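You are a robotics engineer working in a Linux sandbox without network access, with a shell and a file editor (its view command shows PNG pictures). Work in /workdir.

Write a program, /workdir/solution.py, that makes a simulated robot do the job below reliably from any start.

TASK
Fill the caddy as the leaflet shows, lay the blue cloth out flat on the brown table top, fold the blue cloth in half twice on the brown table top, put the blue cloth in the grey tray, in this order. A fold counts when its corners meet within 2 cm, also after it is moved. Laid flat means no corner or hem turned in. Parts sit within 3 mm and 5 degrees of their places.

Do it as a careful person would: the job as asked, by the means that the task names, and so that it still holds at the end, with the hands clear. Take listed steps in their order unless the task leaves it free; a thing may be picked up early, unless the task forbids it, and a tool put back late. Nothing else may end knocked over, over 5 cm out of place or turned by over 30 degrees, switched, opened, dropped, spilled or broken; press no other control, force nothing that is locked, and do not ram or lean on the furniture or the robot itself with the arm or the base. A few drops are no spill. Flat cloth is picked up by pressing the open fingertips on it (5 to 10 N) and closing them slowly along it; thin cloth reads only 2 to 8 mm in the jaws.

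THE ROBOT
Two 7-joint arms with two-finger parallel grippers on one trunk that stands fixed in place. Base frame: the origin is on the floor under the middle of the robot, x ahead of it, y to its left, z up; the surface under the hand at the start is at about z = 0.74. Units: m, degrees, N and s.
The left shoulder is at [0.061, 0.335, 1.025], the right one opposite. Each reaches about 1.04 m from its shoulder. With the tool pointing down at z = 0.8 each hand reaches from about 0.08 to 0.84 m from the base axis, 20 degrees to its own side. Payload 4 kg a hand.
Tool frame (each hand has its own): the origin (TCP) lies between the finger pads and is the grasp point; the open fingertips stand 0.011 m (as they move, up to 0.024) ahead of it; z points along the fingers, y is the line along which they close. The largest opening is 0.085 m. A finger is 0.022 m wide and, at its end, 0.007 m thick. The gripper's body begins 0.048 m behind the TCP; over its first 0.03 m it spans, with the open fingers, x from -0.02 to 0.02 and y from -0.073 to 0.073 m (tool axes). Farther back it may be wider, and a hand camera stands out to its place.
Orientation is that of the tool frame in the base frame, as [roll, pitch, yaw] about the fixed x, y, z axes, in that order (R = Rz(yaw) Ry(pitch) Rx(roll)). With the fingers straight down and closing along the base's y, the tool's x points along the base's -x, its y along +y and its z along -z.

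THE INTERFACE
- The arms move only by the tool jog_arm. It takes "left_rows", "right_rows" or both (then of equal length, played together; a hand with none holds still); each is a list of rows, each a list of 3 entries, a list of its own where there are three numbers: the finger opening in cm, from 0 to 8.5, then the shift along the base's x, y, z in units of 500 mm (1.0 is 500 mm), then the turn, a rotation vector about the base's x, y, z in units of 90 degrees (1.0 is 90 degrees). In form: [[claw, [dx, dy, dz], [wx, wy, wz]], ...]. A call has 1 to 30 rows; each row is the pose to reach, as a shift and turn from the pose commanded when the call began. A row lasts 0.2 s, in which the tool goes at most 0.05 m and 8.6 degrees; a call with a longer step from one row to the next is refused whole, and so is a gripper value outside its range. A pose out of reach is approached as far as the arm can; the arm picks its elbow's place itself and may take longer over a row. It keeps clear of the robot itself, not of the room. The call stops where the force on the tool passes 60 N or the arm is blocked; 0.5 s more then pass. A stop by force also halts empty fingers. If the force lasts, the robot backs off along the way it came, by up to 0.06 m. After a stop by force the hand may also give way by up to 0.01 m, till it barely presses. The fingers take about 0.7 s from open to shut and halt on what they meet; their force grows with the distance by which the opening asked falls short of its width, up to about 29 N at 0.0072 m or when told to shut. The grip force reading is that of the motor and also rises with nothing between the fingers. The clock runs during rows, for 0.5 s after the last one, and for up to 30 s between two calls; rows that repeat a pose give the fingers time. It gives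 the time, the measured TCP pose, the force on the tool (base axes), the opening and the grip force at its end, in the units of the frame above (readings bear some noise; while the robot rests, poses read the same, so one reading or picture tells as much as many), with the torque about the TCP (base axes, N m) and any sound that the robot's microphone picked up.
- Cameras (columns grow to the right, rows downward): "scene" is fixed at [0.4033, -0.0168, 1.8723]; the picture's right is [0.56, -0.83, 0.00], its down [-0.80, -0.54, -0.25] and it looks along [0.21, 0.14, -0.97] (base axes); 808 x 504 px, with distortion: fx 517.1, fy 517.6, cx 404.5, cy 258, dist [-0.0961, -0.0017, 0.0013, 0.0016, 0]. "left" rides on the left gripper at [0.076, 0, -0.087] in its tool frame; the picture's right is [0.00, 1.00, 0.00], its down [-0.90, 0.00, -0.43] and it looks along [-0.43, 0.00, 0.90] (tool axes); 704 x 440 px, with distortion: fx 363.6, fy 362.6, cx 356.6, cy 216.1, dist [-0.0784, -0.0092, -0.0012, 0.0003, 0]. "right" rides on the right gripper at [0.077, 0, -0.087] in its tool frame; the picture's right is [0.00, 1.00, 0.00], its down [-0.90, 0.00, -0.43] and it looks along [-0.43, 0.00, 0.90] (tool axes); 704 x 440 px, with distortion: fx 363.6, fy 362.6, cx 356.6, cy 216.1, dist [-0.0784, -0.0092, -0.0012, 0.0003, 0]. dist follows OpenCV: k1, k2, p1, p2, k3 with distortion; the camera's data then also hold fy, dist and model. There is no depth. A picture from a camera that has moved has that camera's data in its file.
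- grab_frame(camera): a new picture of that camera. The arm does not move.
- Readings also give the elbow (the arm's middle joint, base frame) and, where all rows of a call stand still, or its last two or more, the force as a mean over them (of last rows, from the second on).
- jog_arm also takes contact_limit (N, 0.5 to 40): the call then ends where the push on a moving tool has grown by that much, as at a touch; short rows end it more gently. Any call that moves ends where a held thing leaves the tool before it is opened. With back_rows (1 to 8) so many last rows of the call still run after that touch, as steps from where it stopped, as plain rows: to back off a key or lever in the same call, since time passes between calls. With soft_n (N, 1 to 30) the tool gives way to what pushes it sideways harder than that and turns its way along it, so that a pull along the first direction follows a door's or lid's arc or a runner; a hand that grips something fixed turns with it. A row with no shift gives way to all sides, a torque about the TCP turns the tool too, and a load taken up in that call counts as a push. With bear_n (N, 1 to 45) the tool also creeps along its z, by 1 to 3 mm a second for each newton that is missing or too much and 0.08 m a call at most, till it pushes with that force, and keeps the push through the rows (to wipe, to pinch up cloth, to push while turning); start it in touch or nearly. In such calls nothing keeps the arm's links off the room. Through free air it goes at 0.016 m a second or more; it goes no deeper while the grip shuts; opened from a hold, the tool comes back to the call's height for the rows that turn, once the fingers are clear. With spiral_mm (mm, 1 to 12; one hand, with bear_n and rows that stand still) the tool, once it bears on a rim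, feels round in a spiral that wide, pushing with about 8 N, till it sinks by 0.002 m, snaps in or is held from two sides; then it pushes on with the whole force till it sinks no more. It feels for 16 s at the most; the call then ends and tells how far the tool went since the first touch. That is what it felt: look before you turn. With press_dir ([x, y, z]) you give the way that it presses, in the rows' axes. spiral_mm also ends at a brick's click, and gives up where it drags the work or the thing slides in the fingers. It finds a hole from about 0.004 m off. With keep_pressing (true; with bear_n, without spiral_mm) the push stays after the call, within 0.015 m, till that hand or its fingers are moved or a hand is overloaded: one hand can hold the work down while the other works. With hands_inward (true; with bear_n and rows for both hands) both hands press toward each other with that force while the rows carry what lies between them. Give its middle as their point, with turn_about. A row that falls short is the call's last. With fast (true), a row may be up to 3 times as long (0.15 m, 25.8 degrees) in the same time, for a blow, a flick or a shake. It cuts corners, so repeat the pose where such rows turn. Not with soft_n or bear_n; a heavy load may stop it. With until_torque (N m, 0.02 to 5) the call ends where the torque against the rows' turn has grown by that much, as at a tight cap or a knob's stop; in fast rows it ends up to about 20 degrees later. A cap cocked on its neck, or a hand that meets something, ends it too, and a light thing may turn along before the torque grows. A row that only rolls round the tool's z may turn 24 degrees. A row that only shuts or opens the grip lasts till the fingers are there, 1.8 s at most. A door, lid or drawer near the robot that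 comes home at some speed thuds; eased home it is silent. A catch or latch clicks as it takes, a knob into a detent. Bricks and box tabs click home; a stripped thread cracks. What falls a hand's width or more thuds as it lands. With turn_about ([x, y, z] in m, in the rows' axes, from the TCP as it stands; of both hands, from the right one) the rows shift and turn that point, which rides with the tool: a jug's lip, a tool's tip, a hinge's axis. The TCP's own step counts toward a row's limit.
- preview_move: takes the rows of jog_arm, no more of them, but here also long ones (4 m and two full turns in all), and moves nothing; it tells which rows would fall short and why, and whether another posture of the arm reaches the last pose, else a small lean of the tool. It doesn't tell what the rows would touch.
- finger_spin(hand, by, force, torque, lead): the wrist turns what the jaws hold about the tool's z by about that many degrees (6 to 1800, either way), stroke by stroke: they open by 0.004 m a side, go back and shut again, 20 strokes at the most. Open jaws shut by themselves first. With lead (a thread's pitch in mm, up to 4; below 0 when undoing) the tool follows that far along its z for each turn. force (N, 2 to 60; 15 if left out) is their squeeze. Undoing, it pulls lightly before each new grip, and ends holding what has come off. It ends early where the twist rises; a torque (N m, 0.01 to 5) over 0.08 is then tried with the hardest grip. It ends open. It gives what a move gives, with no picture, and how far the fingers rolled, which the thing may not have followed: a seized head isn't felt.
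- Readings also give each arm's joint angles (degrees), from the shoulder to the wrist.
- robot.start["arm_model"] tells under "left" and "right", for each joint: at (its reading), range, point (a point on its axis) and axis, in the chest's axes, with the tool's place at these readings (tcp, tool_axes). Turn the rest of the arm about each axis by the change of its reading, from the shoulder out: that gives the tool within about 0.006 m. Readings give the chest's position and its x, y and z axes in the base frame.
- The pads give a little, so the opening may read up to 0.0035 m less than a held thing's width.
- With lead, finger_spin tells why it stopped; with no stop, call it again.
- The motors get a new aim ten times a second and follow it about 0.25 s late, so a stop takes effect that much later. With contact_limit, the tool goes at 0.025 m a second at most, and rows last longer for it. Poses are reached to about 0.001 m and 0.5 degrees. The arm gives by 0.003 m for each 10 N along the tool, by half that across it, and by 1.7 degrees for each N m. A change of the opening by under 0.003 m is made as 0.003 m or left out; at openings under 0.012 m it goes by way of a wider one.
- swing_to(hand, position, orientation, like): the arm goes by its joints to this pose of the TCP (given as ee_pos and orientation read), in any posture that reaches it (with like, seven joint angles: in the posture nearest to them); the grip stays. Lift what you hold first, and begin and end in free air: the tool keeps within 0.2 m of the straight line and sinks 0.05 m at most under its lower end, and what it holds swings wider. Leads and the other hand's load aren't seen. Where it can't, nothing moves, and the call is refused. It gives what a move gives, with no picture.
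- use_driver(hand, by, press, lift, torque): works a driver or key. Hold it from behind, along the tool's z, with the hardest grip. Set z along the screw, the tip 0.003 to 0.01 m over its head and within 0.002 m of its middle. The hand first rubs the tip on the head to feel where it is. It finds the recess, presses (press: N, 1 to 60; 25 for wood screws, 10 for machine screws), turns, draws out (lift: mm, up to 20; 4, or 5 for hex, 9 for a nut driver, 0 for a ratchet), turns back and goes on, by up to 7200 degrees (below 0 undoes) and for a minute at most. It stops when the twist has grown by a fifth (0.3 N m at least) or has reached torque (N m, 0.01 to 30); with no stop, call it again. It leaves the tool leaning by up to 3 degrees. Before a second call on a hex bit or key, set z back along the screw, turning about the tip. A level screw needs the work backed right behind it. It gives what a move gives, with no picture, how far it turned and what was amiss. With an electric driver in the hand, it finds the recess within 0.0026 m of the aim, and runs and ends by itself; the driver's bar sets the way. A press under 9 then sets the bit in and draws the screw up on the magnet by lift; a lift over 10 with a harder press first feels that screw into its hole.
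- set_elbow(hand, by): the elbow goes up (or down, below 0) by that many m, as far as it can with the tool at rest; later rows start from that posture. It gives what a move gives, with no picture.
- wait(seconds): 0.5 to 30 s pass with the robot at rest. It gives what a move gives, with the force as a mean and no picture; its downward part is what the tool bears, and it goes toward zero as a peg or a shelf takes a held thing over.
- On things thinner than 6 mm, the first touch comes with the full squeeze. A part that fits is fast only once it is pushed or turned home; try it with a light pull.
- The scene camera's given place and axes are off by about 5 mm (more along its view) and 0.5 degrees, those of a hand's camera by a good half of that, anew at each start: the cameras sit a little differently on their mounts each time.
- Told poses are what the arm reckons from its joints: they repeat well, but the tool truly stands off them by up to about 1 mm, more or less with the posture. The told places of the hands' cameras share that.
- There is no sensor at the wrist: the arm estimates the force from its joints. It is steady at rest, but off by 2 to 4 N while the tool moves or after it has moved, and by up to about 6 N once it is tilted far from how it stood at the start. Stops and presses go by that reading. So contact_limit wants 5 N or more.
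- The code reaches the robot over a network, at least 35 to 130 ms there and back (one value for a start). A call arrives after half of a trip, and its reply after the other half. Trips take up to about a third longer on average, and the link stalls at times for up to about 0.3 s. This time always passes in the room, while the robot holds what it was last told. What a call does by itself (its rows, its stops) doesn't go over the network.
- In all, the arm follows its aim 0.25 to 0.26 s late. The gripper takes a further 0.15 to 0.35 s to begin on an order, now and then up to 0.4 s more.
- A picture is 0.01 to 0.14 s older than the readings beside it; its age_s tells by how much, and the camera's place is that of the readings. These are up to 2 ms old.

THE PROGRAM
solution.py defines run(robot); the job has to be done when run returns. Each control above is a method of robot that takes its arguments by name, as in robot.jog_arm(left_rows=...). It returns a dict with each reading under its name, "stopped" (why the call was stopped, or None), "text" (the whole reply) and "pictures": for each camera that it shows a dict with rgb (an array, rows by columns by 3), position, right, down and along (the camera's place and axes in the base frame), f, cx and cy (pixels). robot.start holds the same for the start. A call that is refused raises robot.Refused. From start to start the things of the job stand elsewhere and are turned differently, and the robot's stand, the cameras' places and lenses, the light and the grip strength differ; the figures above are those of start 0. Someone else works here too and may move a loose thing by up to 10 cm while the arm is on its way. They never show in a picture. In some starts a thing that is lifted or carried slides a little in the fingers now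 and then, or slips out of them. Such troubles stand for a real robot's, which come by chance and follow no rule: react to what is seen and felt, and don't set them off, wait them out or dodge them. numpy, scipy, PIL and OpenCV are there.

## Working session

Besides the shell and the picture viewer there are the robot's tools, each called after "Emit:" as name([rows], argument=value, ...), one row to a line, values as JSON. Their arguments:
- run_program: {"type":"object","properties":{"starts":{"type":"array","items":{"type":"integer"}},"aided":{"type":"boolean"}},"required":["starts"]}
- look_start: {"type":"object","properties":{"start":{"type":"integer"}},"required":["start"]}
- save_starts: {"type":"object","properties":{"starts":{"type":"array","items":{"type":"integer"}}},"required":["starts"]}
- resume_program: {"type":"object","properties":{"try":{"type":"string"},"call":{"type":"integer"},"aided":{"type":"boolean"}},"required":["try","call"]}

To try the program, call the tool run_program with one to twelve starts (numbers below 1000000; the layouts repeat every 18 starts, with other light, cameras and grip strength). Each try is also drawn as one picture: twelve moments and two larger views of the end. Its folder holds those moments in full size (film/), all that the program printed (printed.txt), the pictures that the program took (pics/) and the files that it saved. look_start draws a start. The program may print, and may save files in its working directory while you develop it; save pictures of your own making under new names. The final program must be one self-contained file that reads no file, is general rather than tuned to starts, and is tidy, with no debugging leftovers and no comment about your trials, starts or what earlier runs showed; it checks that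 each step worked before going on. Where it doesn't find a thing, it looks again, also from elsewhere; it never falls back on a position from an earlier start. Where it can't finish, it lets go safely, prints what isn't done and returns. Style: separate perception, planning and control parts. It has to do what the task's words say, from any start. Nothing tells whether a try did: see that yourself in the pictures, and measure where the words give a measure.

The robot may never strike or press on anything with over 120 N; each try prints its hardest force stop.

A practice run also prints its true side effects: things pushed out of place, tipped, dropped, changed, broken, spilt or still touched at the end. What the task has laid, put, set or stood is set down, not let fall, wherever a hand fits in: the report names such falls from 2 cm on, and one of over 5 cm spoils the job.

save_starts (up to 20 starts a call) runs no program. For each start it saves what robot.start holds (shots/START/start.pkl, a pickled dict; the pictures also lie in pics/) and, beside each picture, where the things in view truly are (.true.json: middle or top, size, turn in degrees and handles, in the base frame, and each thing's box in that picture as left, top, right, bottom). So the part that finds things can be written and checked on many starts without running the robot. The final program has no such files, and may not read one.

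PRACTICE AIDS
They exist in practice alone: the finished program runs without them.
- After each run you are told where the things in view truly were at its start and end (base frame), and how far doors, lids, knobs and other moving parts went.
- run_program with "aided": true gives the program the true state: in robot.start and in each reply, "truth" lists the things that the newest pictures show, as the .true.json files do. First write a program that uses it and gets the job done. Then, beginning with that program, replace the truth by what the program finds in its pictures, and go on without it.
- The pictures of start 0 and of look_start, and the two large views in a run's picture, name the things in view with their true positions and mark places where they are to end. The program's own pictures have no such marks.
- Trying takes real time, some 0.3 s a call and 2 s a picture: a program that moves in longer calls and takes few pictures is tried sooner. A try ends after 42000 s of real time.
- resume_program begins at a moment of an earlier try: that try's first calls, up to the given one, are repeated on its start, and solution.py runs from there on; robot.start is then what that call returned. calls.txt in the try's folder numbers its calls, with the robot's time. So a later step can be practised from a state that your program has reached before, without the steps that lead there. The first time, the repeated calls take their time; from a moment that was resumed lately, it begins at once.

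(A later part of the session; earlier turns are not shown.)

```bash
cd /workdir && cp -r src tmp/src_v6 && cat src/24_table.py src/26_cloth.py src/40_reach.py src/44_plan_table.py
```

```text
# ---------------------------------------------------------------- perception: the table and the tray

TABLE_GRID = Grid([0.2, -0.66], [1.0, 0.78], 0.003)
TRAY = 0.215                # the tray's side
TRAY_FLOOR, TRAY_RIM = TABLE + 0.004, TABLE + 0.024


def bare_pixels(view):
    """Where the picture shows the brown top, whose sheen changes slowly from place to place."""
    def brownish(tones, limits):
        return np.all(np.abs(tones - [-0.05, 0, 0]) < limits, 2)

    bare = brownish(view.tones, [0.4, 0.09, 0.13])
    for _ in range(3):
        weight = cv2.blur(np.float32(bare), (61, 61))[..., None]
        sheen = cv2.blur(view.tones * bare[..., None], (61, 61)) / (weight + 0.02) * [0.5, 1, 1]
        bare = brownish(view.tones - sheen, [0.4, 0.075, 0.11]) & brownish(view.tones, [0.52, 0.165, 0.24])
    return bare


def bare_table(views, grid, z=TABLE):
    """1 where any view sees the bare top, -1 where none does, and 0 where none looks."""
    seen = np.array([view.seen(bare_pixels(view), grid.level(z)) for view in views])
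    return np.where((seen > 0.5).any(0), 1, np.where(np.isnan(seen).all(0), 0, -1))


def near_edge(bare, grid):
    """The x at which the table begins."""
    ahead = np.abs(grid.xy[0, :, 1]) < 0.45
    share = ndimage.minimum_filter1d((bare[:, ahead] > 0).mean(1), 9, origin=-4)
    return float(grid.xy[np.argmax(share > 0.62), 0, 0])


def find_tray(views, grid):
    """The tray within this raster, or None. It hides a square of the table, and is grey."""
    def pattern(x, y):
        outside = np.maximum(np.abs(x), np.abs(y)) - TRAY / 2
        return np.where(outside < 0, outside > -0.025, np.where(outside < 0.02, -1, 0))

    grey = mean_of(np.array([view.seen((np.abs(view.tones[..., 1] + view.tones[..., 2] + 0.5) < 0.4), grid.level(TRAY_FLOOR))
                             for view in views]))
    evidence = -bare_table(views, grid, TRAY_RIM - 0.002)
    evidence = np.where(evidence > 0, ndimage.maximum_filter(grey, 9) > 0.5, evidence)
    score, xy, yaw = best_match(grid, evidence, pattern, 0.18, range(-45, 45, 2))
    return Placed(xy, yaw) if score > 0.66 else None
# ---------------------------------------------------------------- perception: the cloth

def cloth_pixels(view, sheen=5):
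    """1 on cloth: on what is blue, and on the grey sheen within so many pixels of it."""
    red, blue = (cv2.GaussianBlur(view.rgb[..., k], (0, 0), 0.7) for k in (0, 2))
    tint = (blue - red) / (blue + red + 24)
    blue = (tint > 0.24) & (view.rgb[..., 1] > 1.15 * view.rgb[..., 0])
    blue = ndimage.binary_opening(blue, iterations=1)
    blue = ndimage.binary_dilation(blue, iterations=sheen, mask=tint > 0.05)
    return ndimage.binary_fill_holes(blue).astype(np.float32)


@dataclass(frozen=True, eq=False)
class Tip:
    """A corner of the cloth's outline, the way into the cloth from it, the angle there, and how much
    of a point is missing from it. It is clean where two straight stretches meet in it."""
    xy: np.ndarray
    inward: np.ndarray
    angle: float
    gap: float = 0.0
    clean: bool = False


class Cloth:
    """The cloth's outline from above, counter-clockwise in steps of a millimetre."""

    def __init__(self, outline, whole):
        self.outline, self.whole = outline, whole
        moments = cv2.moments(outline.astype(np.float32) * 1000)
        self.share = abs(moments["m00"]) / 1e6 / CLOTH ** 2
        self.middle = np.array([moments["m10"], moments["m01"]]) / moments["m00"] / 1000

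    def nearest(self, xy):
        return int(np.argmin(np.linalg.norm(self.outline - xy, axis=1)))

    def edge_near(self, xy):
        return self.outline[self.nearest(xy)]

    def depth(self, xy):
        """How far inside the outline this point lies."""
        return cv2.pointPolygonTest(self.outline.astype(np.float32) * 1000, tuple(1000 * np.asarray(xy)), True) / 1000

    def swerve(self, a, b):
        """How far the outline strays from the straight line between two of its corners."""
        return max(abs(self.depth(xy)) for xy in np.linspace(a, b, 16)[2:-2])

    def wedges(self, span):
        ahead, behind = (np.roll(self.outline, k, 0) - self.outline for k in (-span, span))
        first = np.arctan2(ahead[:, 1], ahead[:, 0])
        angle = (np.arctan2(behind[:, 1], behind[:, 0]) - first) % (2 * np.pi)
        return np.degrees(angle), np.degrees(first + angle / 2)

    def meeting(self, index, start, end):
        """The tip made by the stretches of outline from start to end mm on either side of this place."""
        points, ways, crooked = [], [], 0.0
        for side in (1, -1):
            stretch = self.outline.take(index + side * np.arange(start, end), 0, mode="wrap")
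            way, point = cv2.fitLine(np.float32(stretch * 1000), cv2.DIST_HUBER, 1.5, 0.01, 0.001).reshape(2, 2).astype(float)
            points.append(point / 1000)
            ways.append(way * np.sign(way @ (stretch[-1] - stretch[0])))
            crooked = max(crooked, np.percentile(np.abs((stretch - points[-1]) @ leftward(way)), 90))
        xy = points[0] + ways[0] * np.linalg.lstsq(np.column_stack([ways[0], -ways[1]]), points[1] - points[0], rcond=None)[0][0]
        angle = (bearing(ways[1]) - bearing(ways[0])) % 360
        clean = crooked < 0.0035 and 65 < angle < 115 and norm(xy - self.outline[index]) < 0.025
        return Tip(self.outline[index], direction(bearing(ways[0]) + angle / 2), angle, -self.depth(xy), clean)

    @cached_property
    def tips(self):
        (near, _), (wide, inward) = self.wedges(12), self.wedges(28)
        angle = (near + wide) / 2
        tips = []
        for i in np.flatnonzero((angle == ndimage.minimum_filter1d(angle, 31, mode="wrap")) & (angle < 148)):
            tip = self.meeting(i, 20, 75)
            tips.append(tip if tip.clean and self.share > HEAPED else Tip(self.outline[i], direction(inward[i]), angle[i]))
        return tips

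    @cached_property
    def corners(self):
        """The four corners of a cloth that lies about square, counter-clockwise."""
        turn = cv2.minAreaRect(self.outline.astype(np.float32) * 1000)[2] % 90
        return [self.meeting(int(np.argmax(self.outline @ direction(turn + 45 + 90 * k))), 14, 60) for k in range(4)]

    @cached_property
    def sides(self):
        """The corners' places in pairs, one pair for each side."""
        return [(self.corners[k].xy, self.corners[(k + 1) % 4].xy) for k in range(4)]

    @cached_property
    def lengths(self):
        return np.array([norm(b - a) for a, b in self.sides])

    @cached_property
    def diagonals(self):
        return np.array([norm(self.corners[k].xy - self.corners[k + 2].xy) for k in (0, 1)])

    def corner_toward(self, angle):
        return max(self.corners, key=lambda corner: corner.xy @ direction(angle))

    def side_toward(self, angle):
        """The ends of the side that faces this way."""
        return max(self.sides, key=lambda side: unit(sum(side) / 2 - self.middle) @ direction(angle))


def lies_open(cloth):
    """Whether the outline is about the whole square, wrinkles and crumpled corners aside."""
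    return cloth.share > 0.85 and cloth.lengths.min() > CLOTH - 0.04 and all(abs(c.angle - 90) < 30 for c in cloth.corners)


def lies_flat(cloth, curl=0.0):
    """Whether the outline is the whole square, with no corner or hem turned in. curl allows for a tip that stands up."""
    return (cloth.share > 0.94 and cloth.lengths.min() > CLOTH - 0.016 - curl and all(c.gap < 0.009 + curl for c in cloth.corners)
            and max(cloth.swerve(*side) for side in cloth.sides) < 0.014 + curl)


def lies_folded(cloth, folds):
    """Whether the outline is that of the square halved once or twice."""
    return abs(cloth.share * 2 ** folds - 1.04) < 0.11 * folds and abs(cloth.lengths.min() - CLOTH / 2) < 0.025


def edge_beyond(view, spot, way, z):
    """How far the cloth reaches past this spot in this direction, as a close picture shows it."""
    steps, pitch = np.linspace(-0.016, 0.016, 129, retstep=True)
    lines = spot + steps[:, None] * way + np.linspace(-0.009, 0.009, 7)[:, None, None] * leftward(way)
    return steps[0] + pitch * float(np.median(view.sample(cloth_pixels(view, sheen=1), at(lines, z)).sum(1)))


def sharpened(view, corner, z):
    """Where the two edges of this corner meet, as a close picture shows them."""
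    ways = [-direction(bearing(corner.inward) + turn) for turn in (45, -45)]
    return corner.xy + sum(way * edge_beyond(view, corner.xy - 0.017 * other, way, z) for way, other in (ways, ways[::-1]))


def find_heap(views, grid):
    """The middle of the broadest blue patch, or None if none is broad enough to be the cloth."""
    blue = mean_of(np.array([view.seen(cloth_pixels(view), grid.level(TABLE + 0.01)) for view in views])) > 0.6
    breadth = ndimage.distance_transform_edt(blue) * grid.pitch
    labels, _ = ndimage.label(blue)
    return grid.xy[labels == labels.ravel()[np.argmax(breadth)]].mean(0) if breadth.max() > 0.034 else None


def find_cloth(views, near, reach=0.27):
    """The cloth round this place, as far as all views agree on it at some height."""
    grid = Grid(np.subtract(near, reach), np.add(near, reach), 0.001)
    images = [cloth_pixels(view) for view in views]
    covered = np.zeros(grid.shape, bool)
    for z in TABLE + np.array([0.002, 0.007, 0.012, 0.018, 0.025, 0.033]):
        seen = np.array([view.seen(image, grid.level(z)) for view, image in zip(views, images)])
        if z < TABLE + 0.005:
            unseen = np.isnan(seen).all(0)
            covered |= (seen >= 0.5).any(0) & ~(seen < 0.5).any(0)
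        else:
            covered |= ((seen >= 0.5).sum(0) >= 2) & ~(seen < 0.5).any(0)
    covered = largest_patch(covered)
    if covered.sum() * grid.pitch ** 2 < 0.004:
        return None
    whole = not (ndimage.binary_dilation(covered, iterations=3) & ~ndimage.binary_erosion(~unseen)).any()
    return Cloth(grid.outline(covered), whole)


# ---------------------------------------------------------------- planning: reach and clearance

# Balls (tool frame, radius) that wrap the knuckles, the camera, the gripper's body and the wrist.
HAND_BALLS = np.array([[0, -0.04, -0.04, 0.022], [0, 0.04, -0.04, 0.022], [0.08, -0.028, -0.1, 0.024],
                       [0.08, 0.028, -0.1, 0.024], [0, 0, -0.1, 0.046], [0, 0, -0.2, 0.048], [0, 0, -0.3, 0.052]])


def free_yaw(hand, xy):
    """The yaw at which the last wrist joint stands in the middle of its range."""
    return bearing(np.asarray(xy)[:2] - SHOULDER[hand][:2]) - 180.0


def reach_margin(hand, pose):
    """Roughly how far (m) the pose lies inside what the arm can do with its elbow up and ahead."""
    along = pose.rotation.apply([0, 0, 1.0])
    wrist = pose.pos - HAND_LENGTH * along - SHOULDER[hand]
    span = norm(wrist)
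    if not 0.26 < span < 0.71:
        return min(span - 0.26, 0.71 - span)
    out = wrist / span
    up = unit(np.array([0, 0, 1.0]) - out[2] * out)
    ahead = (UPPER_ARM ** 2 - FOREARM ** 2 + span ** 2) / (2 * span)
    elbow = ahead * out + math.sqrt(UPPER_ARM ** 2 - ahead ** 2) * up
    bend = math.degrees(math.acos(np.clip(unit(wrist - elbow) @ along, -1, 1)))
    return min(span - 0.26, 0.71 - span, (112 - bend) * 0.003, elbow[:2] @ unit(wrist[:2]) - 0.09)


def within_reach(hand, pose):
    """The pose, leant away from the shoulder or toward it as far as the arm needs."""
    outward = unit(pose.xy - SHOULDER[hand][:2])
    best = (-math.inf, pose)
    for extra in sorted(range(-24, 42), key=abs):
        leant = replace(pose, lean=tuple(np.add(pose.lean, extra * outward)))
        margin = reach_margin(hand, leant)
        if margin > 0:
            return leant
        best = max(best, (margin, leant), key=lambda option: option[0])
    return best[1]


def turned_pose(hand, pos, yaw):
    """Fingers down at pos, turned toward this yaw as far as the wrist goes."""
    middle = free_yaw(hand, pos)
    return within_reach(hand, Pose(np.array(pos, float), float(np.clip(yaw, middle - WRIST_TURN, middle + WRIST_TURN))))


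def tool_pose(hand, pos, yaw, period=360.0):
    """As turned_pose, for a yaw that may be reached either way round."""
    return turned_pose(hand, pos, nearest_angle(yaw, free_yaw(hand, pos), period))


def hand_balls(pose):
    return pose.pos + pose.rotation.apply(HAND_BALLS[:, :3]), HAND_BALLS[:, 3]


def gap_between_hands(one, other):
    (a, radii), (b, _) = hand_balls(one), hand_balls(other)
    return float((np.linalg.norm(a[:, None] - b, axis=2) - radii[:, None] - radii).min())


def kept_apart(poses, least=0.26):
    """The poses, moved apart if need be, so that two hands can turn without their cameras meeting."""
    span = poses["left"].xy - poses["right"].xy if len(poses) == 2 else [least, 0]
    extra = max(0.0, least - norm(span)) / 2 * unit(span)
    return {h: turned_pose(h, pose.shifted(SIDE[h] * extra).pos, pose.yaw) if extra.any() else pose for h, pose in poses.items()}


def travel_paths(starts, goals, over):
    """Up to the height over, across and down to the goals."""
    rise, arrive = ({h: within_reach(h, p.at_height(over)) if over > p.pos[2] else p for h, p in poses.items()}
                    for poses in (starts, goals))
    halfway = {h: rise[h].toward(arrive[h], 0.5) for h in goals}
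    halfway = {h: turned_pose(h, p.pos, p.yaw) for h, p in halfway.items()}
    return {h: [stage[h] for stage in (rise, kept_apart(rise), kept_apart(halfway), kept_apart(arrive), arrive, goals)] for h in goals}


def gap_to_posts(pose, jaws, posts):
    """How near the hand comes to upright posts (x, y, radius, top)."""
    if not len(posts):
        return math.inf
    posts = np.asarray(posts, float)
    fingers = np.array([[0, side * (jaws / 200 + 0.005), z] for side in (-1, 1) for z in (0.01, -0.015)])
    knuckles = np.array([[0, side * (jaws / 200 + 0.012), -0.04] for side in (-1, 1)])
    centres = pose.pos + pose.rotation.apply(np.vstack([fingers, knuckles, HAND_BALLS[:, :3]]))
    radii = np.r_[[0.012] * 4, [0.02] * 2, HAND_BALLS[:, 3]]
    beside = np.linalg.norm(centres[:, None, :2] - posts[:, :2], axis=2) - posts[:, 2]
    above = np.maximum(centres[:, 2:] - posts[:, 3], 0)
    return float((np.hypot(np.maximum(beside, 0), above) - radii[:, None]).min())


# ---------------------------------------------------------------- planning: room on the table

SURVEYS = ((0.53, (0.56, 0.34, 0.12)), (0.45, (0.14, 0.3, 0.46, 0.62)), (0.62, (0.52, 0.38, 0.24, 0.12)))
RESTING = {h: tool_pose(h, [0.45, 0.38 * SIDE[h], 1.05], -180 + 60 * SIDE[h]) for h in HANDS}
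WORK_DEPTH = 0.345


@dataclass(frozen=True)
class WorkArea:
    """The bare stretch of table on which the cloth is worked."""
    near: float
    right: float
    left: float

    def middle(self, width):
        """Where to lay a cloth of this width, with room for the hands beside it."""
        low, high = self.right + width / 2 + 0.045, self.left - width / 2 - 0.1
        return np.array([self.near + 0.155, np.clip(0.0, low, high) if low < high else (2 * low + high) / 3])


def obstacles(bare, grid, caddy, tray, cloth):
    """The cells that are not free, once the tray and the cloth are left out."""
    taken = (bare < 1) & (np.abs(tray.local(grid.xy)).max(2) > TRAY / 2 + 0.022)
    under_cloth = np.zeros(grid.shape, np.uint8)
    cv2.fillPoly(under_cloth, [np.int32((cloth.outline - grid.low) / grid.pitch)[:, ::-1]], 1)
    taken &= ndimage.distance_transform_edt(under_cloth == 0) * grid.pitch > 0.03
    labels, _ = ndimage.label(taken)
    taken &= np.bincount(labels.ravel())[labels] >= 4
    return taken | np.all(np.abs(caddy.local(grid.xy)) < CADDY_SIZE / 2, 2)


def plan_work_area(taken, grid, edge):
    """The widest free strip along the table's near edge."""
    near = max(edge + 0.022, 0.33)
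    x, y = grid.xy[:, 0, 0], grid.xy[0, :, 1]
    free = largest_patch(~taken[(x > near + 0.005) & (x < near + CLOTH + 0.03)].any(0))
    return WorkArea(near, float(y[free].min()), float(y[free].max()))


def plan_parking(taken, grid, area, tray):
    """A place for the tray beyond the work area, with the most room round it and near its own."""
    x = area.near + WORK_DEPTH + TRAY / 2
    room = ndimage.distance_transform_cdt(~taken, "chessboard")[round((x - grid.low[0]) / grid.pitch)] * grid.pitch
    y = grid.xy[0, :, 1]
    return Placed(np.array([x, y[np.argmax(np.minimum(room, TRAY / 2 + 0.04) - 0.15 * np.abs(y - tray.xy[1]))]]), 0.0)


def toward_home(parked, home, cloth):
    """The place nearest its own to which the tray slides without meeting the cloth."""
    place = parked
    for share in np.linspace(0, 1, 21):
        trial = Placed(parked.xy + share * (home.xy - parked.xy), parked.yaw + share * nearest_angle(home.yaw - parked.yaw, 0, 90))
        if np.abs(trial.local(cloth.outline)).max(1).min() < TRAY / 2 + 0.028:
            break
        place = trial
    return place


def free_spot(bare, grid, near, room=0.075):
    """A bare place with this much room round it, as close to near as there is one."""
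    clearance = np.minimum(ndimage.distance_transform_edt(bare > 0) * grid.pitch, room)
    best = np.argmax(clearance - 0.1 * np.linalg.norm(grid.xy - near, axis=2))
    return grid.xy.reshape(-1, 2)[best]


def rim_pose(tray):
    """The right hand astride the middle of the tray's near rim."""
    return tool_pose("right", at(tray.point([-TRAY / 2 + 0.002, 0]), TRAY_RIM + 0.009), tray.yaw - 270)


def tray_view_poses(tray):
    x = min(tray.xy[0] - 0.04, 0.62)
    return [tool_pose("right", [x, tray.xy[1] + aside, 1.07], yaw) for aside, yaw in ((0.1, -90), (-0.1, -270))]
```

```bash
cd /workdir && cat src/46_plan_cloth.py src/60_control.py
```

```text
# ---------------------------------------------------------------- planning: the cloth

FULL_DROP, HALF_DROP = CLOTH - 0.02, CLOTH / 2 - 0.02    # how far cloth hangs below the fingertips
TO_LIP = CLOTH / 4 - 0.02                                # from the twice folded cloth's middle to the fingers that lay it
LAYER = 0.0007                                           # one layer's thickness under the fingertips


@dataclass(frozen=True, eq=False)
class Hold:
    """How the hands take the cloth and lay it down. pinches are their poses when they take it, from this opening
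    and with this push, sliding toward each other by slack and along by drift. When they lay it, they have these yaws,
    line is the bearing from the right hand to the left, and way is the bearing in which they draw it."""
    pinches: dict
    yaws: dict
    line: float
    way: float
    jaws: float = 3.8
    push: float = 8.0
    slack: float = 0.0
    drift: tuple = (0.0, 0.0, 0.0)

    def poses(self, middle, width, z):
        return {h: turned_pose(h, at(middle + SIDE[h] * width / 2 * direction(self.line), z), yaw) for h, yaw in self.yaws.items()}


@dataclass(frozen=True, eq=False)
class Bed:
    """Where the twice folded cloth lies: its middle, the way to its last fold, and its height above the table."""
    xy: np.ndarray
    way: float = 0.0
    floor: float = 0.0

    @property
    def end(self):
        return self.xy + TO_LIP * direction(self.way)


def point_pinch(tip):
    """The spot and the bearing of a ridge along a tip's middle, far enough in for both fingers to stand on cloth."""
    inset = np.clip(0.026 / math.tan(math.radians(min(tip.angle, 90) / 2)) - 0.011, 0.019, 0.034)
    return tip.xy + inset * tip.inward, bearing(tip.inward)


def hem_pinch(cloth, tip, toward):
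    """The spot and the bearing of a ridge square to the hem that leads from a tip toward another, or None if none does."""
    way = unit(toward - tip.xy)
    first, second = (cloth.edge_near(tip.xy + along * way) for along in (0.012, 0.06))
    if tip.angle < 64 or norm(second - tip.xy - 0.06 * way) > 0.02 or way @ tip.inward < 0.3:
        return None
    hem = unit(second - first)
    across = leftward(hem) * np.sign(leftward(way) @ tip.inward)
    along = 0.028 + 0.011 / math.tan(math.radians(min(tip.angle, 90)))
    return cloth.edge_near(tip.xy + along * hem) + 0.011 * across, bearing(across)


def tip_cost(tip, let_go, missed):
    """Low for a tip that is likely a true corner. What was let go of last is less so than what hung from it."""
    cost = max(0.0, tip.angle - 105) / 40 + (0.0 if tip.clean else max(0.1, (tip.angle - 50) / 60)) + max(0.0, tip.gap - 0.012) * 50
    cost += 0.3 * any(norm(tip.xy - xy) < 0.07 for xy in let_go)
    return cost + 0.5 * sum(norm(tip.xy - xy) < 0.05 for xy in missed)


def corner_holds(tips, cloth, posts):
    """The ways to take these two tips, one in each hand, each with its cost."""
    for (left, right), flips in itertools.product(itertools.permutations(tips), itertools.product((0, 180), repeat=2)):
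        line = nearest_angle(bearing(left.xy - right.xy), 90)
        if abs(line - 90) > 115:
            continue
        outward = 1.0 if ((left.xy + right.xy) / 2 - cloth.middle) @ direction(line - 90) > 0 else -1.0
        pinches, yaws, cost = {}, {}, abs(line - 90) / 180
        for hand, tip, other, flip in zip(HANDS, (left, right), (right, left), flips):
            by_hem = hem_pinch(cloth, tip, other.xy) if cloth.share > HEAPED else None
            spot, ridge = by_hem or point_pinch(tip)
            pinches[hand] = tool_pose(hand, at(spot, TOUCH), ridge + flip)
            carried = pinches[hand].yaw + 90 - line
            yaws[hand] = nearest_angle(bearing([-outward, 0 if by_hem else -SIDE[hand]]) + flip, carried)
            laid = turned_pose(hand, [0.48 + 0.13 * outward, SIDE[hand] * 0.12 - 0.12, TOUCH], yaws[hand])
            askew = abs(nearest_angle(pinches[hand].yaw - ridge - flip, 0)) + abs(laid.yaw - yaws[hand])
            cost += askew / 30 + ((yaws[hand] - carried) / 100) ** 2 + norm(pinches[hand].lean) / 12 + flip / 1800
        gap = gap_between_hands(*pinches.values())
        if gap > 0.03 and all(gap_to_posts(p, 4, posts) > 0.006 for p in pinches.values()):
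            yield cost, Hold(pinches, yaws, 90.0, 90 - 90 * outward, slack=min(0.016, (gap - 0.03) / 2))


def plan_spreading(cloth, posts, let_go, missed):
    """The hold most likely to have two neighbouring corners, or None."""
    options = []
    for a, b in itertools.combinations(cloth.tips, 2):
        apart = norm(a.xy - b.xy)
        if 0.12 < apart < 1.5 * CLOTH:
            cost = 4 * abs(CLOTH - apart) + 0.8 * (apart > CLOTH + 0.03)
            cost += min(0.4, 10 * cloth.swerve(a.xy, b.xy)) if cloth.share > HEAPED else 0.0
            cost += tip_cost(a, let_go, missed) + tip_cost(b, let_go, missed)
            options += [(cost + 0.3 * effort, hold) for effort, hold in corner_holds((a, b), cloth, posts)]
    return min(options, key=lambda option: option[0], default=(0, None))[1]


def plan_trailing(cloth, posts, let_go, missed):
    """The right hand alone on one tip, to draw the cloth out along the table. None if no tip can be taken."""
    options = []
    for tip, flip in itertools.product(cloth.tips, (0, 180)):
        spot, ridge = point_pinch(tip)
        pinch = tool_pose("right", at(spot, TOUCH), ridge + flip)
        askew = abs(nearest_angle(pinch.yaw - ridge - flip, 0))
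        if gap_to_posts(pinch, 4, posts) > 0.006:
            cost = tip_cost(tip, let_go, missed) + askew / 60 + norm(pinch.lean) / 30
            options.append((cost, Hold({"right": pinch}, {"right": -90.0 - flip}, 0.0, 90.0)))
    return min(options, key=lambda option: option[0], default=(0, None))[1]


def fingertip_pose(hand, xy, way, posts):
    """Shut fingers on this spot, set to push this way, with the camera on the side that suits better."""
    poses = [tool_pose(hand, at(xy, TOUCH), bearing(way) + turn) for turn in (90, -90)]
    return max(poses, key=lambda pose: min(gap_to_posts(pose, 0, posts), 0.03) - abs(pose.yaw - free_yaw(hand, xy)) / 10000)


def plan_pull(ends, by, posts):
    """Fingertips set inside these two points of the outline, and their slides away from each other."""
    ends = sorted(ends, key=lambda xy: -xy[1])
    out = {h: SIDE[h] * unit(ends[0] - ends[1]) for h in HANDS}
    return {h: fingertip_pose(h, xy - 0.04 * out[h], out[h], posts) for h, xy in zip(HANDS, ends)}, {h: by * out[h] for h in HANDS}


def plan_first_fold(cloth, aside):
    """The hands take the middles of two opposite hems, and turn to lay the fold along x."""
    left, right = (cloth.edge_near(sum(cloth.side_toward(angle)) / 2) for angle in (80, 260))
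    along = unit(left - right)
    pinches = {h: tool_pose(h, at(xy - SIDE[h] * 0.013 * along + aside * leftward(along), TOUCH), bearing(along) - 180)
               for h, xy in zip(HANDS, (left, right))}
    return Hold(pinches, {h: -180.0 for h in HANDS}, 0.0, 90.0)


def plan_second_fold(cloth, jaws):
    """Each hand takes the middle of a long side: the left one the first fold, the right one both hems."""
    middles = {h: cloth.edge_near(sum(cloth.side_toward(90 * SIDE[h])) / 2) for h in HANDS}
    along = unit(middles["left"] - middles["right"])
    pinches = {h: tool_pose(h, at(middles[h] - SIDE[h] * inset * along, TOUCH), bearing(-SIDE[h] * along))
               for h, inset in zip(HANDS, (0.019, 0.009))}
    return Hold(pinches, {"left": -90.0, "right": -270.0}, 90.0, 0.0, jaws=jaws, push=10.0, slack=0.002)


def leftmost_clear(y, xs, posts):
    """The largest y, up to this one, at which the left hand clears the posts with its camera on its left."""
    return next((trial for trial in np.arange(y, y - 0.1, -0.005)
                 if all(gap_to_posts(tool_pose("left", [x, trial, TOUCH], -90), 5, posts) > 0.012 for x in xs)), y - 0.1)


def plan_first_end(area, posts):
    """Where the first fold is to lie."""
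    x = area.middle(CLOTH)[0]
    return np.array([x, leftmost_clear(min(area.left - 0.05, 0.03), [x], posts)])


def plan_table_bed(area, tray_home, posts):
    x = max(area.near + 0.185, 0.535)
    y = leftmost_clear(min(area.left - 0.03, tray_home.xy[1] + 0.3, 0.14), np.linspace(x - 0.06, x, 3), posts)
    return Bed(np.array([x - TO_LIP, y - 0.057]))


def plan_tray_bed(tray):
    return Bed(tray.xy, nearest_angle(tray.yaw, 0, 90), TRAY_FLOOR - TABLE)


def plan_carrying(cloth, bed, goal, bite, lean):
    """The right hand's pinch round the middle of the last fold. The inner finger stays, bite inside the fold;
    the outer one, which lean brings lower, turns the fold up against it."""
    a, b = cloth.side_toward(bed.way)
    out, jaws = -leftward(unit(b - a)), bite + 0.014
    spot = cloth.edge_near((a + b) / 2) + (jaws / 2 - bite + TIP * math.sin(math.radians(lean))) * out
    upright = tool_pose("right", at(spot, TOUCH + bed.floor), bearing(out) - 90)
    pinch = replace(upright, lean=tuple(upright.lean - lean * out))
    return Hold({"right": pinch}, {"right": goal.way - 90}, 0.0, goal.way, jaws=100 * jaws, push=6.0, drift=at(-jaws / 2 * out, 0))


def carrying_path(hold, start, middle, width, z):
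    """From the hands' poses straight up, then across and round with the cloth hanging between them."""
    span = start.get("left", start["right"]).xy - start["right"].xy
    first_middle, first_line = start["right"].xy + span / 2, nearest_angle(bearing(span), hold.line)
    end = hold.poses(middle, width, z)
    path = {h: [] for h in start}
    for share, height in ((0, 0.25), (0.02, 0.6), (0.1, 0.92), (0.3, 1), (0.55, 1), (0.8, 1), (1, 1)):
        centre = first_middle + share * (middle - first_middle)
        for h in start:
            xy = centre + SIDE[h] * width / 2 * direction(first_line + share * (hold.line - first_line))
            path[h].append(turned_pose(h, at(xy, TOUCH + height * (z - TOUCH)), start[h].yaw + share * (end[h].yaw - start[h].yaw)))
    return path


def draping_stations(end, way, drop, floor=0.0):
    """The (middle, z) down and along which a cloth that hangs so far trails out flat behind the hands."""
    return [(end - back * direction(way), TOUCH + floor + z) for back, z in
            ((drop + 0.07, drop + 0.02), (drop + 0.045, drop - 0.005), (drop - 0.005, drop - 0.04), (0.045, 0.017), (0, 0.004))]


def paths_through(hold, stations, width):
    poses = [hold.poses(middle, width, z) for middle, z in stations]
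    return {h: [p[h] for p in poses] for h in hold.yaws}


def cloth_view_poses(xy):
    return {h: tool_pose(h, at([xy[0], xy[1] + SIDE[h] * 0.13], 1.06), -90 * SIDE[h]) for h in HANDS}


# ---------------------------------------------------------------- control

class Arms:
    """Moves both arms along poses and keeps their latest readings."""

    def __init__(self, robot):
        self.robot = robot
        self.reading = robot.start
        self.jaws = {h: min(OPEN, 100 * self.opening(h)) if self.opening(h) > 0.012 else 0.0 for h in HANDS}

    def pose(self, hand):
        pos = self.reading[hand + "_ee_pos"]
        rotation = Rotation.from_euler("xyz", self.reading[hand + "_orientation"], degrees=True)
        last_joint = self.reading[hand + "_joint angles"][6]
        return pose_of(pos, rotation, free_yaw(hand, pos) + (last_joint if hand == "right" else -last_joint))

    def opening(self, hand):
        return self.reading[hand + "_opening"]

    def holds(self, hand):
        return self.opening(hand) - self.jaws[hand] / 100 > 0.0011

    def force(self, hand):
        return np.array(self.reading[hand + "_force"])

    def jog(self, rows, **options):
        """One call; rows gives each hand's (pose, jaws) row by row. Returns why it stopped."""
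        arguments = {}
        for hand, steps in rows.items():
            now = self.pose(hand)
            back = now.rotation.inv()
            arguments[hand + "_rows"] = [[float(jaws), ((pose.pos - now.pos) / 0.5).tolist(),
                                          ((pose.rotation * back).as_rotvec(degrees=True) / 90).tolist()]
                                         for pose, jaws in steps]
            self.jaws[hand] = steps[-1][1]
        self.reading = self.robot.jog_arm(**arguments, **options)
        return self.reading["stopped"]

    def follow(self, paths, jaws=None, step=0.04, turn=8.0, hold=0, **options):
        """Takes the hands through their waypoints in step with each other. Returns why it stopped."""
        jaws = {h: self.jaws[h] if jaws is None else jaws for h in paths}
        legs = max(map(len, paths.values()))
        paths = {h: [self.pose(h), *p] + [p[-1]] * (legs - len(p)) for h, p in paths.items()}
        rows = {h: [] for h in paths}
        for i in range(legs):
            length = max(max(norm(p[i + 1].pos - p[i].pos) / step, p[i].turn_to(p[i + 1]) / turn) for p in paths.values())
            count = math.ceil(max(length, 1e-6 * (i == 0)))
            for h, p in paths.items():
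                rows[h] += [p[i].toward(p[i + 1], (k + 1) / count) for k in range(count)]
        rows = {h: r + r[-1:] * hold for h, r in rows.items()}
        total, done = max(map(len, rows.values())), 0
        while done < total:
            end = min(total, done + 30)
            for h, r in rows.items():
                now = self.pose(h)
                end = next((k for k in range(done + 1, end) if now.turn_to(r[k]) > 170), end)
            stopped = self.jog({h: [(p, jaws[h]) for p in r[done:end]] for h, r in rows.items()}, **options)
            if stopped:
                return stopped
            for h, r in rows.items():
                if norm(r[end - 1].pos - self.pose(h).pos) > 0.012 or r[end - 1].turn_to(self.pose(h)) > 5:
                    return f"the {h} arm fell short"
            done = end
        return None

    def go(self, paths, **options):
        """As follow, for moves that have to arrive."""
        stopped = self.follow(paths, **options)
        if stopped:
            raise Trouble(stopped)

    def set_jaws(self, hands, jaws):
        self.jog({h: [(self.pose(h), jaws)] for h in hands})

    def travel(self, goals, jaws=None, over=0.0):
        """A quick move through free air, first up to the height over. If an arm falls short, both begin anew."""
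        for last_try in (False, True):
            paths = travel_paths({h: self.pose(h) for h in goals}, goals, over)
            stopped = self.follow(paths, jaws=jaws, step=0.08, turn=20, fast=True, hold=1)
            if not stopped:
                return
            if last_try or "fell short" not in stopped:
                raise Trouble(stopped)
            self.unwind(HANDS)

    def is_wound(self, hand):
        """Whether the shoulder is turned to the back, where it soon meets its stop."""
        swivel, tilt = self.reading[hand + "_joint angles"][:2]
        return tilt < 0 or abs(swivel) > 110

    def unwind(self, hands):
        """Lifts these hands and swings them to their resting places with the elbows up and ahead."""
        for hand in hands:
            if self.pose(hand).pos[2] < 0.95:
                self.follow({hand: [within_reach(hand, self.pose(hand).at_height(0.97))]})
        for hand in sorted(hands, key=lambda h: norm(self.pose(h).xy - RESTING[h].xy)):
            self.reading = self.robot.swing_to(hand=hand, position=RESTING[hand].pos.tolist(), like=EASY_JOINTS,
                                               orientation=RESTING[hand].rotation.as_euler("xyz", degrees=True).tolist())

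    def let_go(self):
        """Sets down whatever the hands hold, and lifts them clear."""
        for hand in HANDS:
            if self.holds(hand):
                self.follow({hand: [self.pose(hand).at_height(TOUCH)]}, step=0.02, contact_limit=6)
            if self.pose(hand).pos[2] < 0.89:
                self.set_jaws([hand], min(OPEN, max(self.jaws[hand], 100 * self.opening(hand) + 1.0, 3.0)))
                self.follow({hand: [self.pose(hand).at_height(0.9)]})
        self.set_jaws(HANDS, OPEN)

    def lower(self, hand, pose, step=0.004):
        """Moves gently toward the pose till something is touched. Returns how far above it the hand stopped."""
        stopped = self.follow({hand: [pose]}, step=step, contact_limit=5.5)
        if stopped and "left the tool" in stopped:
            raise Trouble(stopped)
        return self.pose(hand).pos[2] - pose.pos[2]

    def bear(self, slides, openings, push):
        """Presses the fingertips down, then goes through these openings while each hand slides so far."""
        openings = [openings[0]] * 2 + list(openings)
        shares = [0.0] * 2 + list(np.linspace(0, 1, len(openings) - 2))
        # A hair's shift from row to row keeps the rows from waiting for the fingers.
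        self.jog({h: [(self.pose(h).shifted(share * np.asarray(slide)).shifted([0.00015 * (k % 2)]), jaws)
                      for k, (share, jaws) in enumerate(zip(shares, openings))] for h, slide in slides.items()}, bear_n=push)

    def rise(self, hands, by):
        return self.follow({h: [self.pose(h).shifted([0, 0, by])] for h in hands}, step=0.025)


class Eyes:
    """Takes pictures with the hands' cameras."""

    def __init__(self, arms):
        self.arms = arms
        self.mounts = {h: None for h in HANDS}

    def picture(self, hand):
        return self.arms.robot.grab_frame(camera=hand)["pictures"][hand]

    def view(self, hand, picture):
        mount = self.mounts[hand]
        return View(picture, np.zeros(6) if mount is None else mount, self.arms.opening(hand))

    def look(self, hand):
        return self.view(hand, self.picture(hand))

    def survey(self, hands=HANDS, attempt=0):
        """Views of the whole table from high up; each attempt looks from elsewhere.
        The first one with open fingers also finds how the cameras sit."""
        x, ys = SURVEYS[attempt % len(SURVEYS)]
        pictures = {h: [] for h in hands}
        for y in ys:
            self.arms.travel({h: tool_pose(h, [x, SIDE[h] * y, 1.07], -90 * SIDE[h]) for h in hands}, over=1.04)
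            for h in hands:
                pictures[h].append(self.picture(h))
        for h in hands:
            if self.mounts[h] is None and self.arms.jaws[h] == OPEN:
                self.mounts[h] = find_mount(pictures[h], self.arms.pose(h), self.arms.opening(h))
        return [self.view(h, picture) for h in hands for picture in pictures[h]]

    def search(self, what, find, hands=HANDS, views=None):
        """What find makes of a survey, looking again from elsewhere till it finds something."""
        for attempt in range(len(SURVEYS)):
            found = find(self.survey(hands, attempt) if attempt or not views else views)
            if found is not None:
                return found
        raise Trouble(f"the {what} is not to be seen")
```

```bash
cd /workdir && cat src/82_tray_job.py src/86_cloth_job.py src/90_run.py
```

```text
# ---------------------------------------------------------------- the job: the tray

class TrayWork:
    """Slides the tray by its near rim: out of the cloth's way, and back to its own place."""

    def __init__(self, arms, eyes, views):
        self.arms, self.eyes = arms, eyes
        self.home = self.place = eyes.search("tray", lambda seen: find_tray(seen, TABLE_GRID), views=views)

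    def look(self):
        grid = Grid(self.place.xy - 0.3, self.place.xy + 0.3, 0.002)
        views = []
        for pose in tray_view_poses(self.place):
            self.arms.travel({"right": pose}, OPEN, over=0.95)
            views.append(self.eyes.look("right"))
        self.place = find_tray(views, grid) or self.eyes.search("tray", lambda seen: find_tray(seen, TABLE_GRID))

    def is_at(self, goal):
        return norm(self.place.xy - goal.xy) < 0.015 and abs(nearest_angle(self.place.yaw - goal.yaw, 0, 90)) < 6

    def slide_to(self, goal):
        self.arms.travel({"left": RESTING["left"]}, over=0.95)
        for _ in range(4):
            self.look()
            if self.is_at(goal):
                return
            start = rim_pose(self.place)
            end = rim_pose(Placed(goal.xy, nearest_angle(goal.yaw, self.place.yaw, 90)))
            self.arms.travel({"right": start.at_height(0.82)}, 3.2, over=0.9)
            if not self.arms.follow({"right": [start]}, step=0.015, contact_limit=8):
                self.arms.set_jaws(["right"], 0.0)
                if self.arms.opening("right") > 0.0012:
                    self.arms.follow({"right": [end]}, step=0.025, turn=4)
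                    self.place = goal
                self.arms.set_jaws(["right"], 2.0)
            self.arms.go({"right": [self.arms.pose("right").at_height(0.84)]})
        raise Trouble("the tray won't slide to its place")


# ---------------------------------------------------------------- the job: the cloth

class ClothHands:
    """The single moves with the cloth: looking at it, pinching it up, laying it and letting it go."""

    def __init__(self, arms, eyes, area, whereabouts):
        self.arms, self.eyes, self.area = arms, eyes, area
        self.whereabouts = np.asarray(whereabouts, float)

    def look(self):
        cloth = None
        for _ in range(4):
            self.arms.travel(cloth_view_poses(self.whereabouts), OPEN, over=0.9)
            cloth = find_cloth([self.eyes.look(h) for h in HANDS], self.whereabouts)
            self.whereabouts = cloth.middle if cloth else self.eyes.search("cloth", lambda seen: find_heap(seen, TABLE_GRID))
            if cloth and cloth.whole:
                break
        if cloth is None:
            raise Trouble("the cloth is not to be seen")
        return cloth

    def hover(self, poses, jaws):
        """Close pictures from just above these poses."""
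        self.arms.travel(RESTING | {h: turned_pose(h, at(p.xy, 0.83), p.yaw) for h, p in poses.items()}, jaws, over=0.89)
        return {h: self.eyes.look(h) for h in poses}

    def feel(self, poses):
        """The heights at which the right hand's shut fingertips come to rest in these poses."""
        self.come_down({"right": poses[0].shifted(0.012 * UP)}, 0.0)
        heights = []
        for pose in poses:
            self.arms.follow({"right": [pose.shifted(z * UP) for z in (0.016, 0.006)]}, step=0.02)
            self.arms.bear({"right": np.zeros(3)}, np.zeros(4), 12.0)
            heights.append(self.arms.pose("right").pos[2])
            self.arms.rise(["right"], 0.014)
        return heights

    def held(self):
        return [h for h in HANDS if self.arms.jaws[h] == 0 and self.arms.opening(h) > 0.0011]

    def span(self):
        return self.arms.pose("left").xy - self.arms.pose("right").xy

    def come_down(self, poses, jaws):
        self.arms.travel(RESTING | {h: p.at_height(0.81) for h, p in poses.items()}, jaws, over=0.89)
        self.arms.follow({h: [p.shifted(0.004 * UP)] for h, p in poses.items()}, step=0.015)

    def slide(self, poses, slides):
        """Presses the shut fingertips on the cloth and draws it along."""
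        self.come_down(poses, 0.0)
        self.arms.bear(slides, np.zeros(6), 4.0)
        self.arms.rise(poses, 0.03)

    def closing_slides(self, hold):
        return {h: hold.drift - SIDE[h] * hold.slack * at(unit(self.span()), 0) for h in hold.pinches}

    def take(self, hold):
        """Presses the open fingertips on the cloth and closes them along it. Returns the hands that have it."""
        self.come_down(hold.pinches, hold.jaws)
        self.arms.bear(self.closing_slides(hold), np.linspace(hold.jaws, 0, round(hold.jaws) + 1), hold.push)
        self.arms.follow({h: [self.arms.pose(h).shifted(z * UP) for z in (0.001, 0.002, 0.003, 0.014)] for h in hold.pinches})
        return self.held()

    def smooth_out(self, slides, jaws=4.0):
        """Sets the pinches down and draws them flat by opening the fingers on them."""
        self.arms.follow({h: [self.arms.pose(h).at_height(TOUCH + 0.004)] for h in slides}, step=0.012)
        self.arms.bear(slides, np.linspace(0, jaws, 4), 5.0)
        self.arms.rise(slides, 0.05)

    def undo(self, hold):
        self.smooth_out({h: -slide for h, slide in self.closing_slides(hold).items()}, hold.jaws)

    def release(self, hands, jaws=1.8):
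        self.arms.set_jaws(hands, jaws)
        self.arms.rise(hands, 0.05)

    def lift(self, hold, middle, z, width):
        paths = carrying_path(hold, {h: self.arms.pose(h) for h in hold.pinches}, middle, width, z)
        if self.arms.follow(paths):
            self.check_grip(hold)
            self.arms.go({h: path[-1:] for h, path in paths.items()})

    def check_grip(self, hold):
        if len(self.held()) < len(hold.pinches):
            raise Trouble("it slipped out of the fingers")

    def stretch(self, most=0.43):
        """Draws the hands apart till the cloth between them is taut. Returns their spacing, eased."""
        room = (most - norm(self.span())) / 2 * unit(self.span())
        goals = {h: self.arms.pose(h).shifted(SIDE[h] * room) for h in HANDS}
        self.arms.follow({h: [turned_pose(h, goal.pos, goal.yaw)] for h, goal in goals.items()}, step=0.003, contact_limit=5)
        return norm(self.span()) - 0.006

    def lay(self, hold, stations, width):
        self.check_grip(hold)
        self.arms.follow(paths_through(hold, stations[:1], width), step=0.03)
        self.check_grip(hold)
        self.arms.go(paths_through(hold, stations[1:], width), step=0.025)
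        self.whereabouts = 0.62 * stations[-1][0] + 0.38 * stations[0][0]

    def set_down(self):
        """After a mishap: lays what is still held toward the middle of the work area."""
        holding = self.held()
        for hand in set(HANDS) - set(holding):
            self.arms.follow({hand: [self.arms.pose(hand).at_height(max(0.9, self.arms.pose(hand).pos[2])), RESTING[hand]]})
        if holding:
            self.whereabouts = self.area.middle(CLOTH)
            along = 0.08 * direction(90 * SIDE[holding[0]] if len(holding) == 1 else 0)
            for goal, z in ((self.whereabouts - along, self.arms.pose(holding[0]).pos[2]), (self.whereabouts + along, TOUCH + 0.012)):
                poses = {h: self.arms.pose(h) for h in holding}
                shift = goal - np.mean([pose.xy for pose in poses.values()], 0)
                self.arms.follow({h: [turned_pose(h, at(pose.xy + shift, z), pose.yaw)] for h, pose in poses.items()}, step=0.025)
            self.release(holding, 4.0)


class Spreading:
    """Brings the cloth from any state to lying flat and square."""

    PASSES = 13

    def __init__(self, hands, posts):
        self.hands, self.area, self.posts = hands, hands.area, posts
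        self.let_go, self.missed, self.poor, self.nearly = [], [], 0, 0

    def lay_flat(self):
        for _ in range(self.PASSES):
            cloth = self.hands.look()
            try:
                if lies_open(cloth):
                    cloth = self.square_up(cloth)
                    if lies_flat(cloth, 0.003 * min(self.nearly, 2)):
                        return cloth
                    self.nearly += 1
                self.hang_anew(cloth)
            except Trouble as trouble:
                print(f"cloth: {trouble}; looking again")
                self.hands.set_down()
        raise Trouble("the cloth does not come to lie flat")

    def square_up(self, cloth):
        """Draws the wrinkles out along both diagonals, then pulls on the shorter one till they are equal."""
        cloth = self.pull(cloth, np.argmax(cloth.diagonals), 0.01)
        for count in range(5):
            excess = np.ptp(cloth.diagonals)
            if not lies_open(cloth) or (count and excess < 0.005):
                break
            cloth = self.pull(cloth, np.argmin(cloth.diagonals), 0.004 + excess / 2.7)
        return cloth

    def pull(self, cloth, diagonal, by):
        self.hands.slide(*plan_pull([corner.xy for corner in cloth.corners[diagonal::2]], min(by, 0.028), self.posts))
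        return self.hands.look()

    def hang_anew(self, cloth):
        self.poor = self.poor + 1 if cloth.share < 0.5 else 0
        hold = plan_spreading(cloth, self.posts, self.let_go, self.missed) if self.poor % 5 < 4 else None
        hold = hold or plan_trailing(cloth, self.posts, self.let_go, self.missed)
        if hold is None:
            raise Trouble("no corner of it can be taken")
        got = self.hands.take(hold)
        if len(got) < len(hold.pinches):
            self.missed += [pinch.xy for h, pinch in hold.pinches.items() if h not in got]
            self.poor = max(0, self.poor - 1)
            self.hands.undo(hold)
            return
        (self.hang_and_lay if len(got) == 2 else self.draw_out)(hold)
        self.let_go, self.missed = [self.hands.arms.pose(h).xy for h in got], []

    def hang_and_lay(self, hold):
        width = max(0.185, norm(self.hands.span()) - 0.006)
        self.hands.lift(hold, self.area.middle(CLOTH + 0.05), TOUCH + FULL_DROP + 0.02, width)
        width, way = self.hands.stretch(), direction(hold.way)
        drop, ahead = (FULL_DROP, 0.13) if width < CLOTH - 0.015 else (0.19, 0.04)
        self.hands.lay(hold, draping_stations(self.area.middle(width + 0.07) + ahead * way, hold.way, drop), width)
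        self.hands.undo(hold)

    def draw_out(self, hold):
        stations = draping_stations(np.array([self.area.middle(CLOTH)[0], self.area.left - 0.075]), hold.way, 0.36)
        self.hands.lift(hold, *stations[0], 0.0)
        self.hands.lay(hold, stations, 0.0)
        self.hands.smooth_out({"right": 0.015 * direction(hold.way)})


class Folding:
    """Folds the flat cloth by lifting it along its middle and laying it down doubled, and puts it in the tray."""

    BITES = ((0.024, 0), (0.024, 5), (0.036, 5), (0.036, 0))

    def __init__(self, hands, tray, posts):
        self.hands, self.arms, self.tray, self.posts = hands, hands.arms, tray, posts
        self.bed = plan_table_bed(hands.area, tray.home, posts)

    def fold_twice(self, cloth):
        holds = (plan_first_fold(self.hands.look() if aside else cloth, aside) for aside in (0, 0.004, -0.004))
        cloth = self.lay_doubled(self.take(holds), plan_first_end(self.hands.area, self.posts))
        if not lies_folded(cloth, 1):
            raise Trouble("the first fold is uneven")
        holds = (self.centred(plan_second_fold(self.hands.look() if again else cloth, 5.05 + 0.5 * again)) for again in (0, 1))
        return self.evened(self.lay_doubled(self.take(holds, 0.00255), self.bed.end))

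    def into_tray(self, cloth):
        self.tray.slide_to(toward_home(self.tray.place, self.tray.home, cloth))
        self.evened(self.carry(self.hands.look(), plan_tray_bed(self.tray.place)))
        self.tray.slide_to(self.tray.home)
        self.hands.whereabouts = self.tray.place.xy
        cloth = self.hands.look()
        if not lies_folded(cloth, 2) or np.abs(self.tray.place.local(cloth.outline)).max() > TRAY / 2:
            raise Trouble("it doesn't lie folded inside the tray")

    def take(self, holds, least=0.0):
        """The first of these holds with which each hand has a tight ridge, the right one at least this thick."""
        for hold in holds:
            got = self.hands.take(hold)
            if len(got) == len(hold.pinches) and self.arms.opening("right") > least and max(map(self.arms.opening, got)) < 0.006:
                return hold
            self.hands.undo(hold)
        raise Trouble("its layers can't be pinched up together")

    def centred(self, hold):
        """The hold with each hand halfway between the ends of the strip, as its own camera sees them."""
        across = unit(hold.pinches["left"].xy - hold.pinches["right"].xy)
        pinches = dict(hold.pinches)
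        for way in (leftward(across), -leftward(across)):
            ends = {h: pinch.shifted(CLOTH / 2 * way) for h, pinch in hold.pinches.items()}
            for h, view in self.hands.hover(ends, hold.jaws).items():
                beyond = edge_beyond(view, ends[h].xy - SIDE[h] * 0.006 * across, way, TABLE + 0.003)
                pinches[h] = pinches[h].shifted(beyond / 2 * way)
        return replace(hold, pinches=pinches)

    def lay_doubled(self, hold, end, floor=0.0):
        width = norm(self.hands.span()) if len(hold.pinches) == 2 else 0.0
        stations = draping_stations(end, hold.way, HALF_DROP, floor)
        self.hands.lift(hold, *stations[0], width)
        self.hands.lay(hold, stations, width)
        self.hands.release(hold.pinches)
        return self.hands.look()

    def carry(self, cloth, goal):
        """Lifts the twice folded cloth by its last fold and lays it on the goal."""
        holds = (plan_carrying(self.hands.look() if again else cloth, self.bed, goal, *bite) for again, bite in enumerate(self.BITES))
        hold, self.bed = self.take(holds, 0.0022), goal
        return self.lay_doubled(hold, goal.end, goal.floor)

    def evened(self, cloth):
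        """The twice folded cloth once its corners meet. Hanging it anew lets out a pleat that shortens a layer."""
        for last_try in (False, False, True):
            if not lies_folded(cloth, 2):
                break
            if self.corners_meet(cloth):
                return cloth
            if not last_try:
                cloth = self.carry(cloth, self.bed)
        raise Trouble("its corners don't meet")

    def corners_meet(self, cloth):
        """Whether all four layers reach the open corner, so that it feels as thick as the cloth farther in."""
        corner = cloth.corner_toward(self.bed.way - 135)
        pose = fingertip_pose("right", corner.xy, corner.inward, self.posts)
        tip = sharpened(self.hands.hover({"right": pose}, OPEN)["right"], corner, TABLE + self.bed.floor + 0.002)
        outer, inner = self.hands.feel([replace(pose, pos=at(tip + inset * corner.inward, TOUCH + self.bed.floor)) for inset in (0.01, 0.042)])
        return inner - outer < LAYER / 2
# ---------------------------------------------------------------- the job

STEPS = ("fill the caddy", "lay the cloth flat", "fold it twice", "put it in the tray")


class Job:
    """Works through the steps, and counts each once it is seen to be done."""

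    ATTEMPTS = 5

    def __init__(self, arms):
        self.arms, self.eyes, self.done = arms, Eyes(arms), 0

    def do(self):
        caddy = CaddyWork(self.arms, self.eyes)
        self.arms.unwind([h for h in HANDS if self.arms.is_wound(h)])
        views = self.eyes.survey()
        self.arms.travel({"right": RESTING["right"]})
        caddy.fill(views)
        self.done = 1
        tray, parking, hands = self.survey_table(caddy.caddy)
        for attempt in range(1, self.ATTEMPTS + 1):
            try:
                tray.slide_to(parking)
                return self.do_cloth(hands, tray, caddy.posts() + caddy_posts(caddy.caddy))
            except Trouble as trouble:
                hands.set_down()
                if attempt == self.ATTEMPTS:
                    raise
                print(f"cloth: {trouble}; spreading it anew")

    def survey_table(self, caddy):
        """The tray, a place for it out of the cloth's way, and the hands for the cloth."""
        views = self.eyes.survey()
        tray = TrayWork(self.arms, self.eyes, views)
        heap = self.eyes.search("cloth", lambda seen: find_heap(seen, TABLE_GRID), views=views)
        bare = bare_table(views, TABLE_GRID)
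        clear = np.minimum(bare, bare_table(views, TABLE_GRID, TABLE + 0.012))
        taken = obstacles(clear, TABLE_GRID, caddy, tray.place, find_cloth(views, heap))
        area = plan_work_area(taken, TABLE_GRID, near_edge(bare, TABLE_GRID))
        return tray, plan_parking(taken, TABLE_GRID, area, tray.place), ClothHands(self.arms, self.eyes, area, heap)

    def do_cloth(self, hands, tray, posts):
        self.done = 1
        cloth = Spreading(hands, posts).lay_flat()
        self.done = 2
        folding = Folding(hands, tray, posts)
        cloth = folding.fold_twice(cloth)
        self.done = 3
        folding.into_tray(cloth)
        self.done = 4


def run(robot):
    arms = Arms(robot)
    job = Job(arms)
    try:
        job.do()
    except (Trouble, robot.Refused) as trouble:
        print(f"not done: {', '.join(STEPS[job.done:])} ({trouble})")
        arms.let_go()
    arms.follow({h: [within_reach(h, arms.pose(h).at_height(1.0))] for h in HANDS})
```

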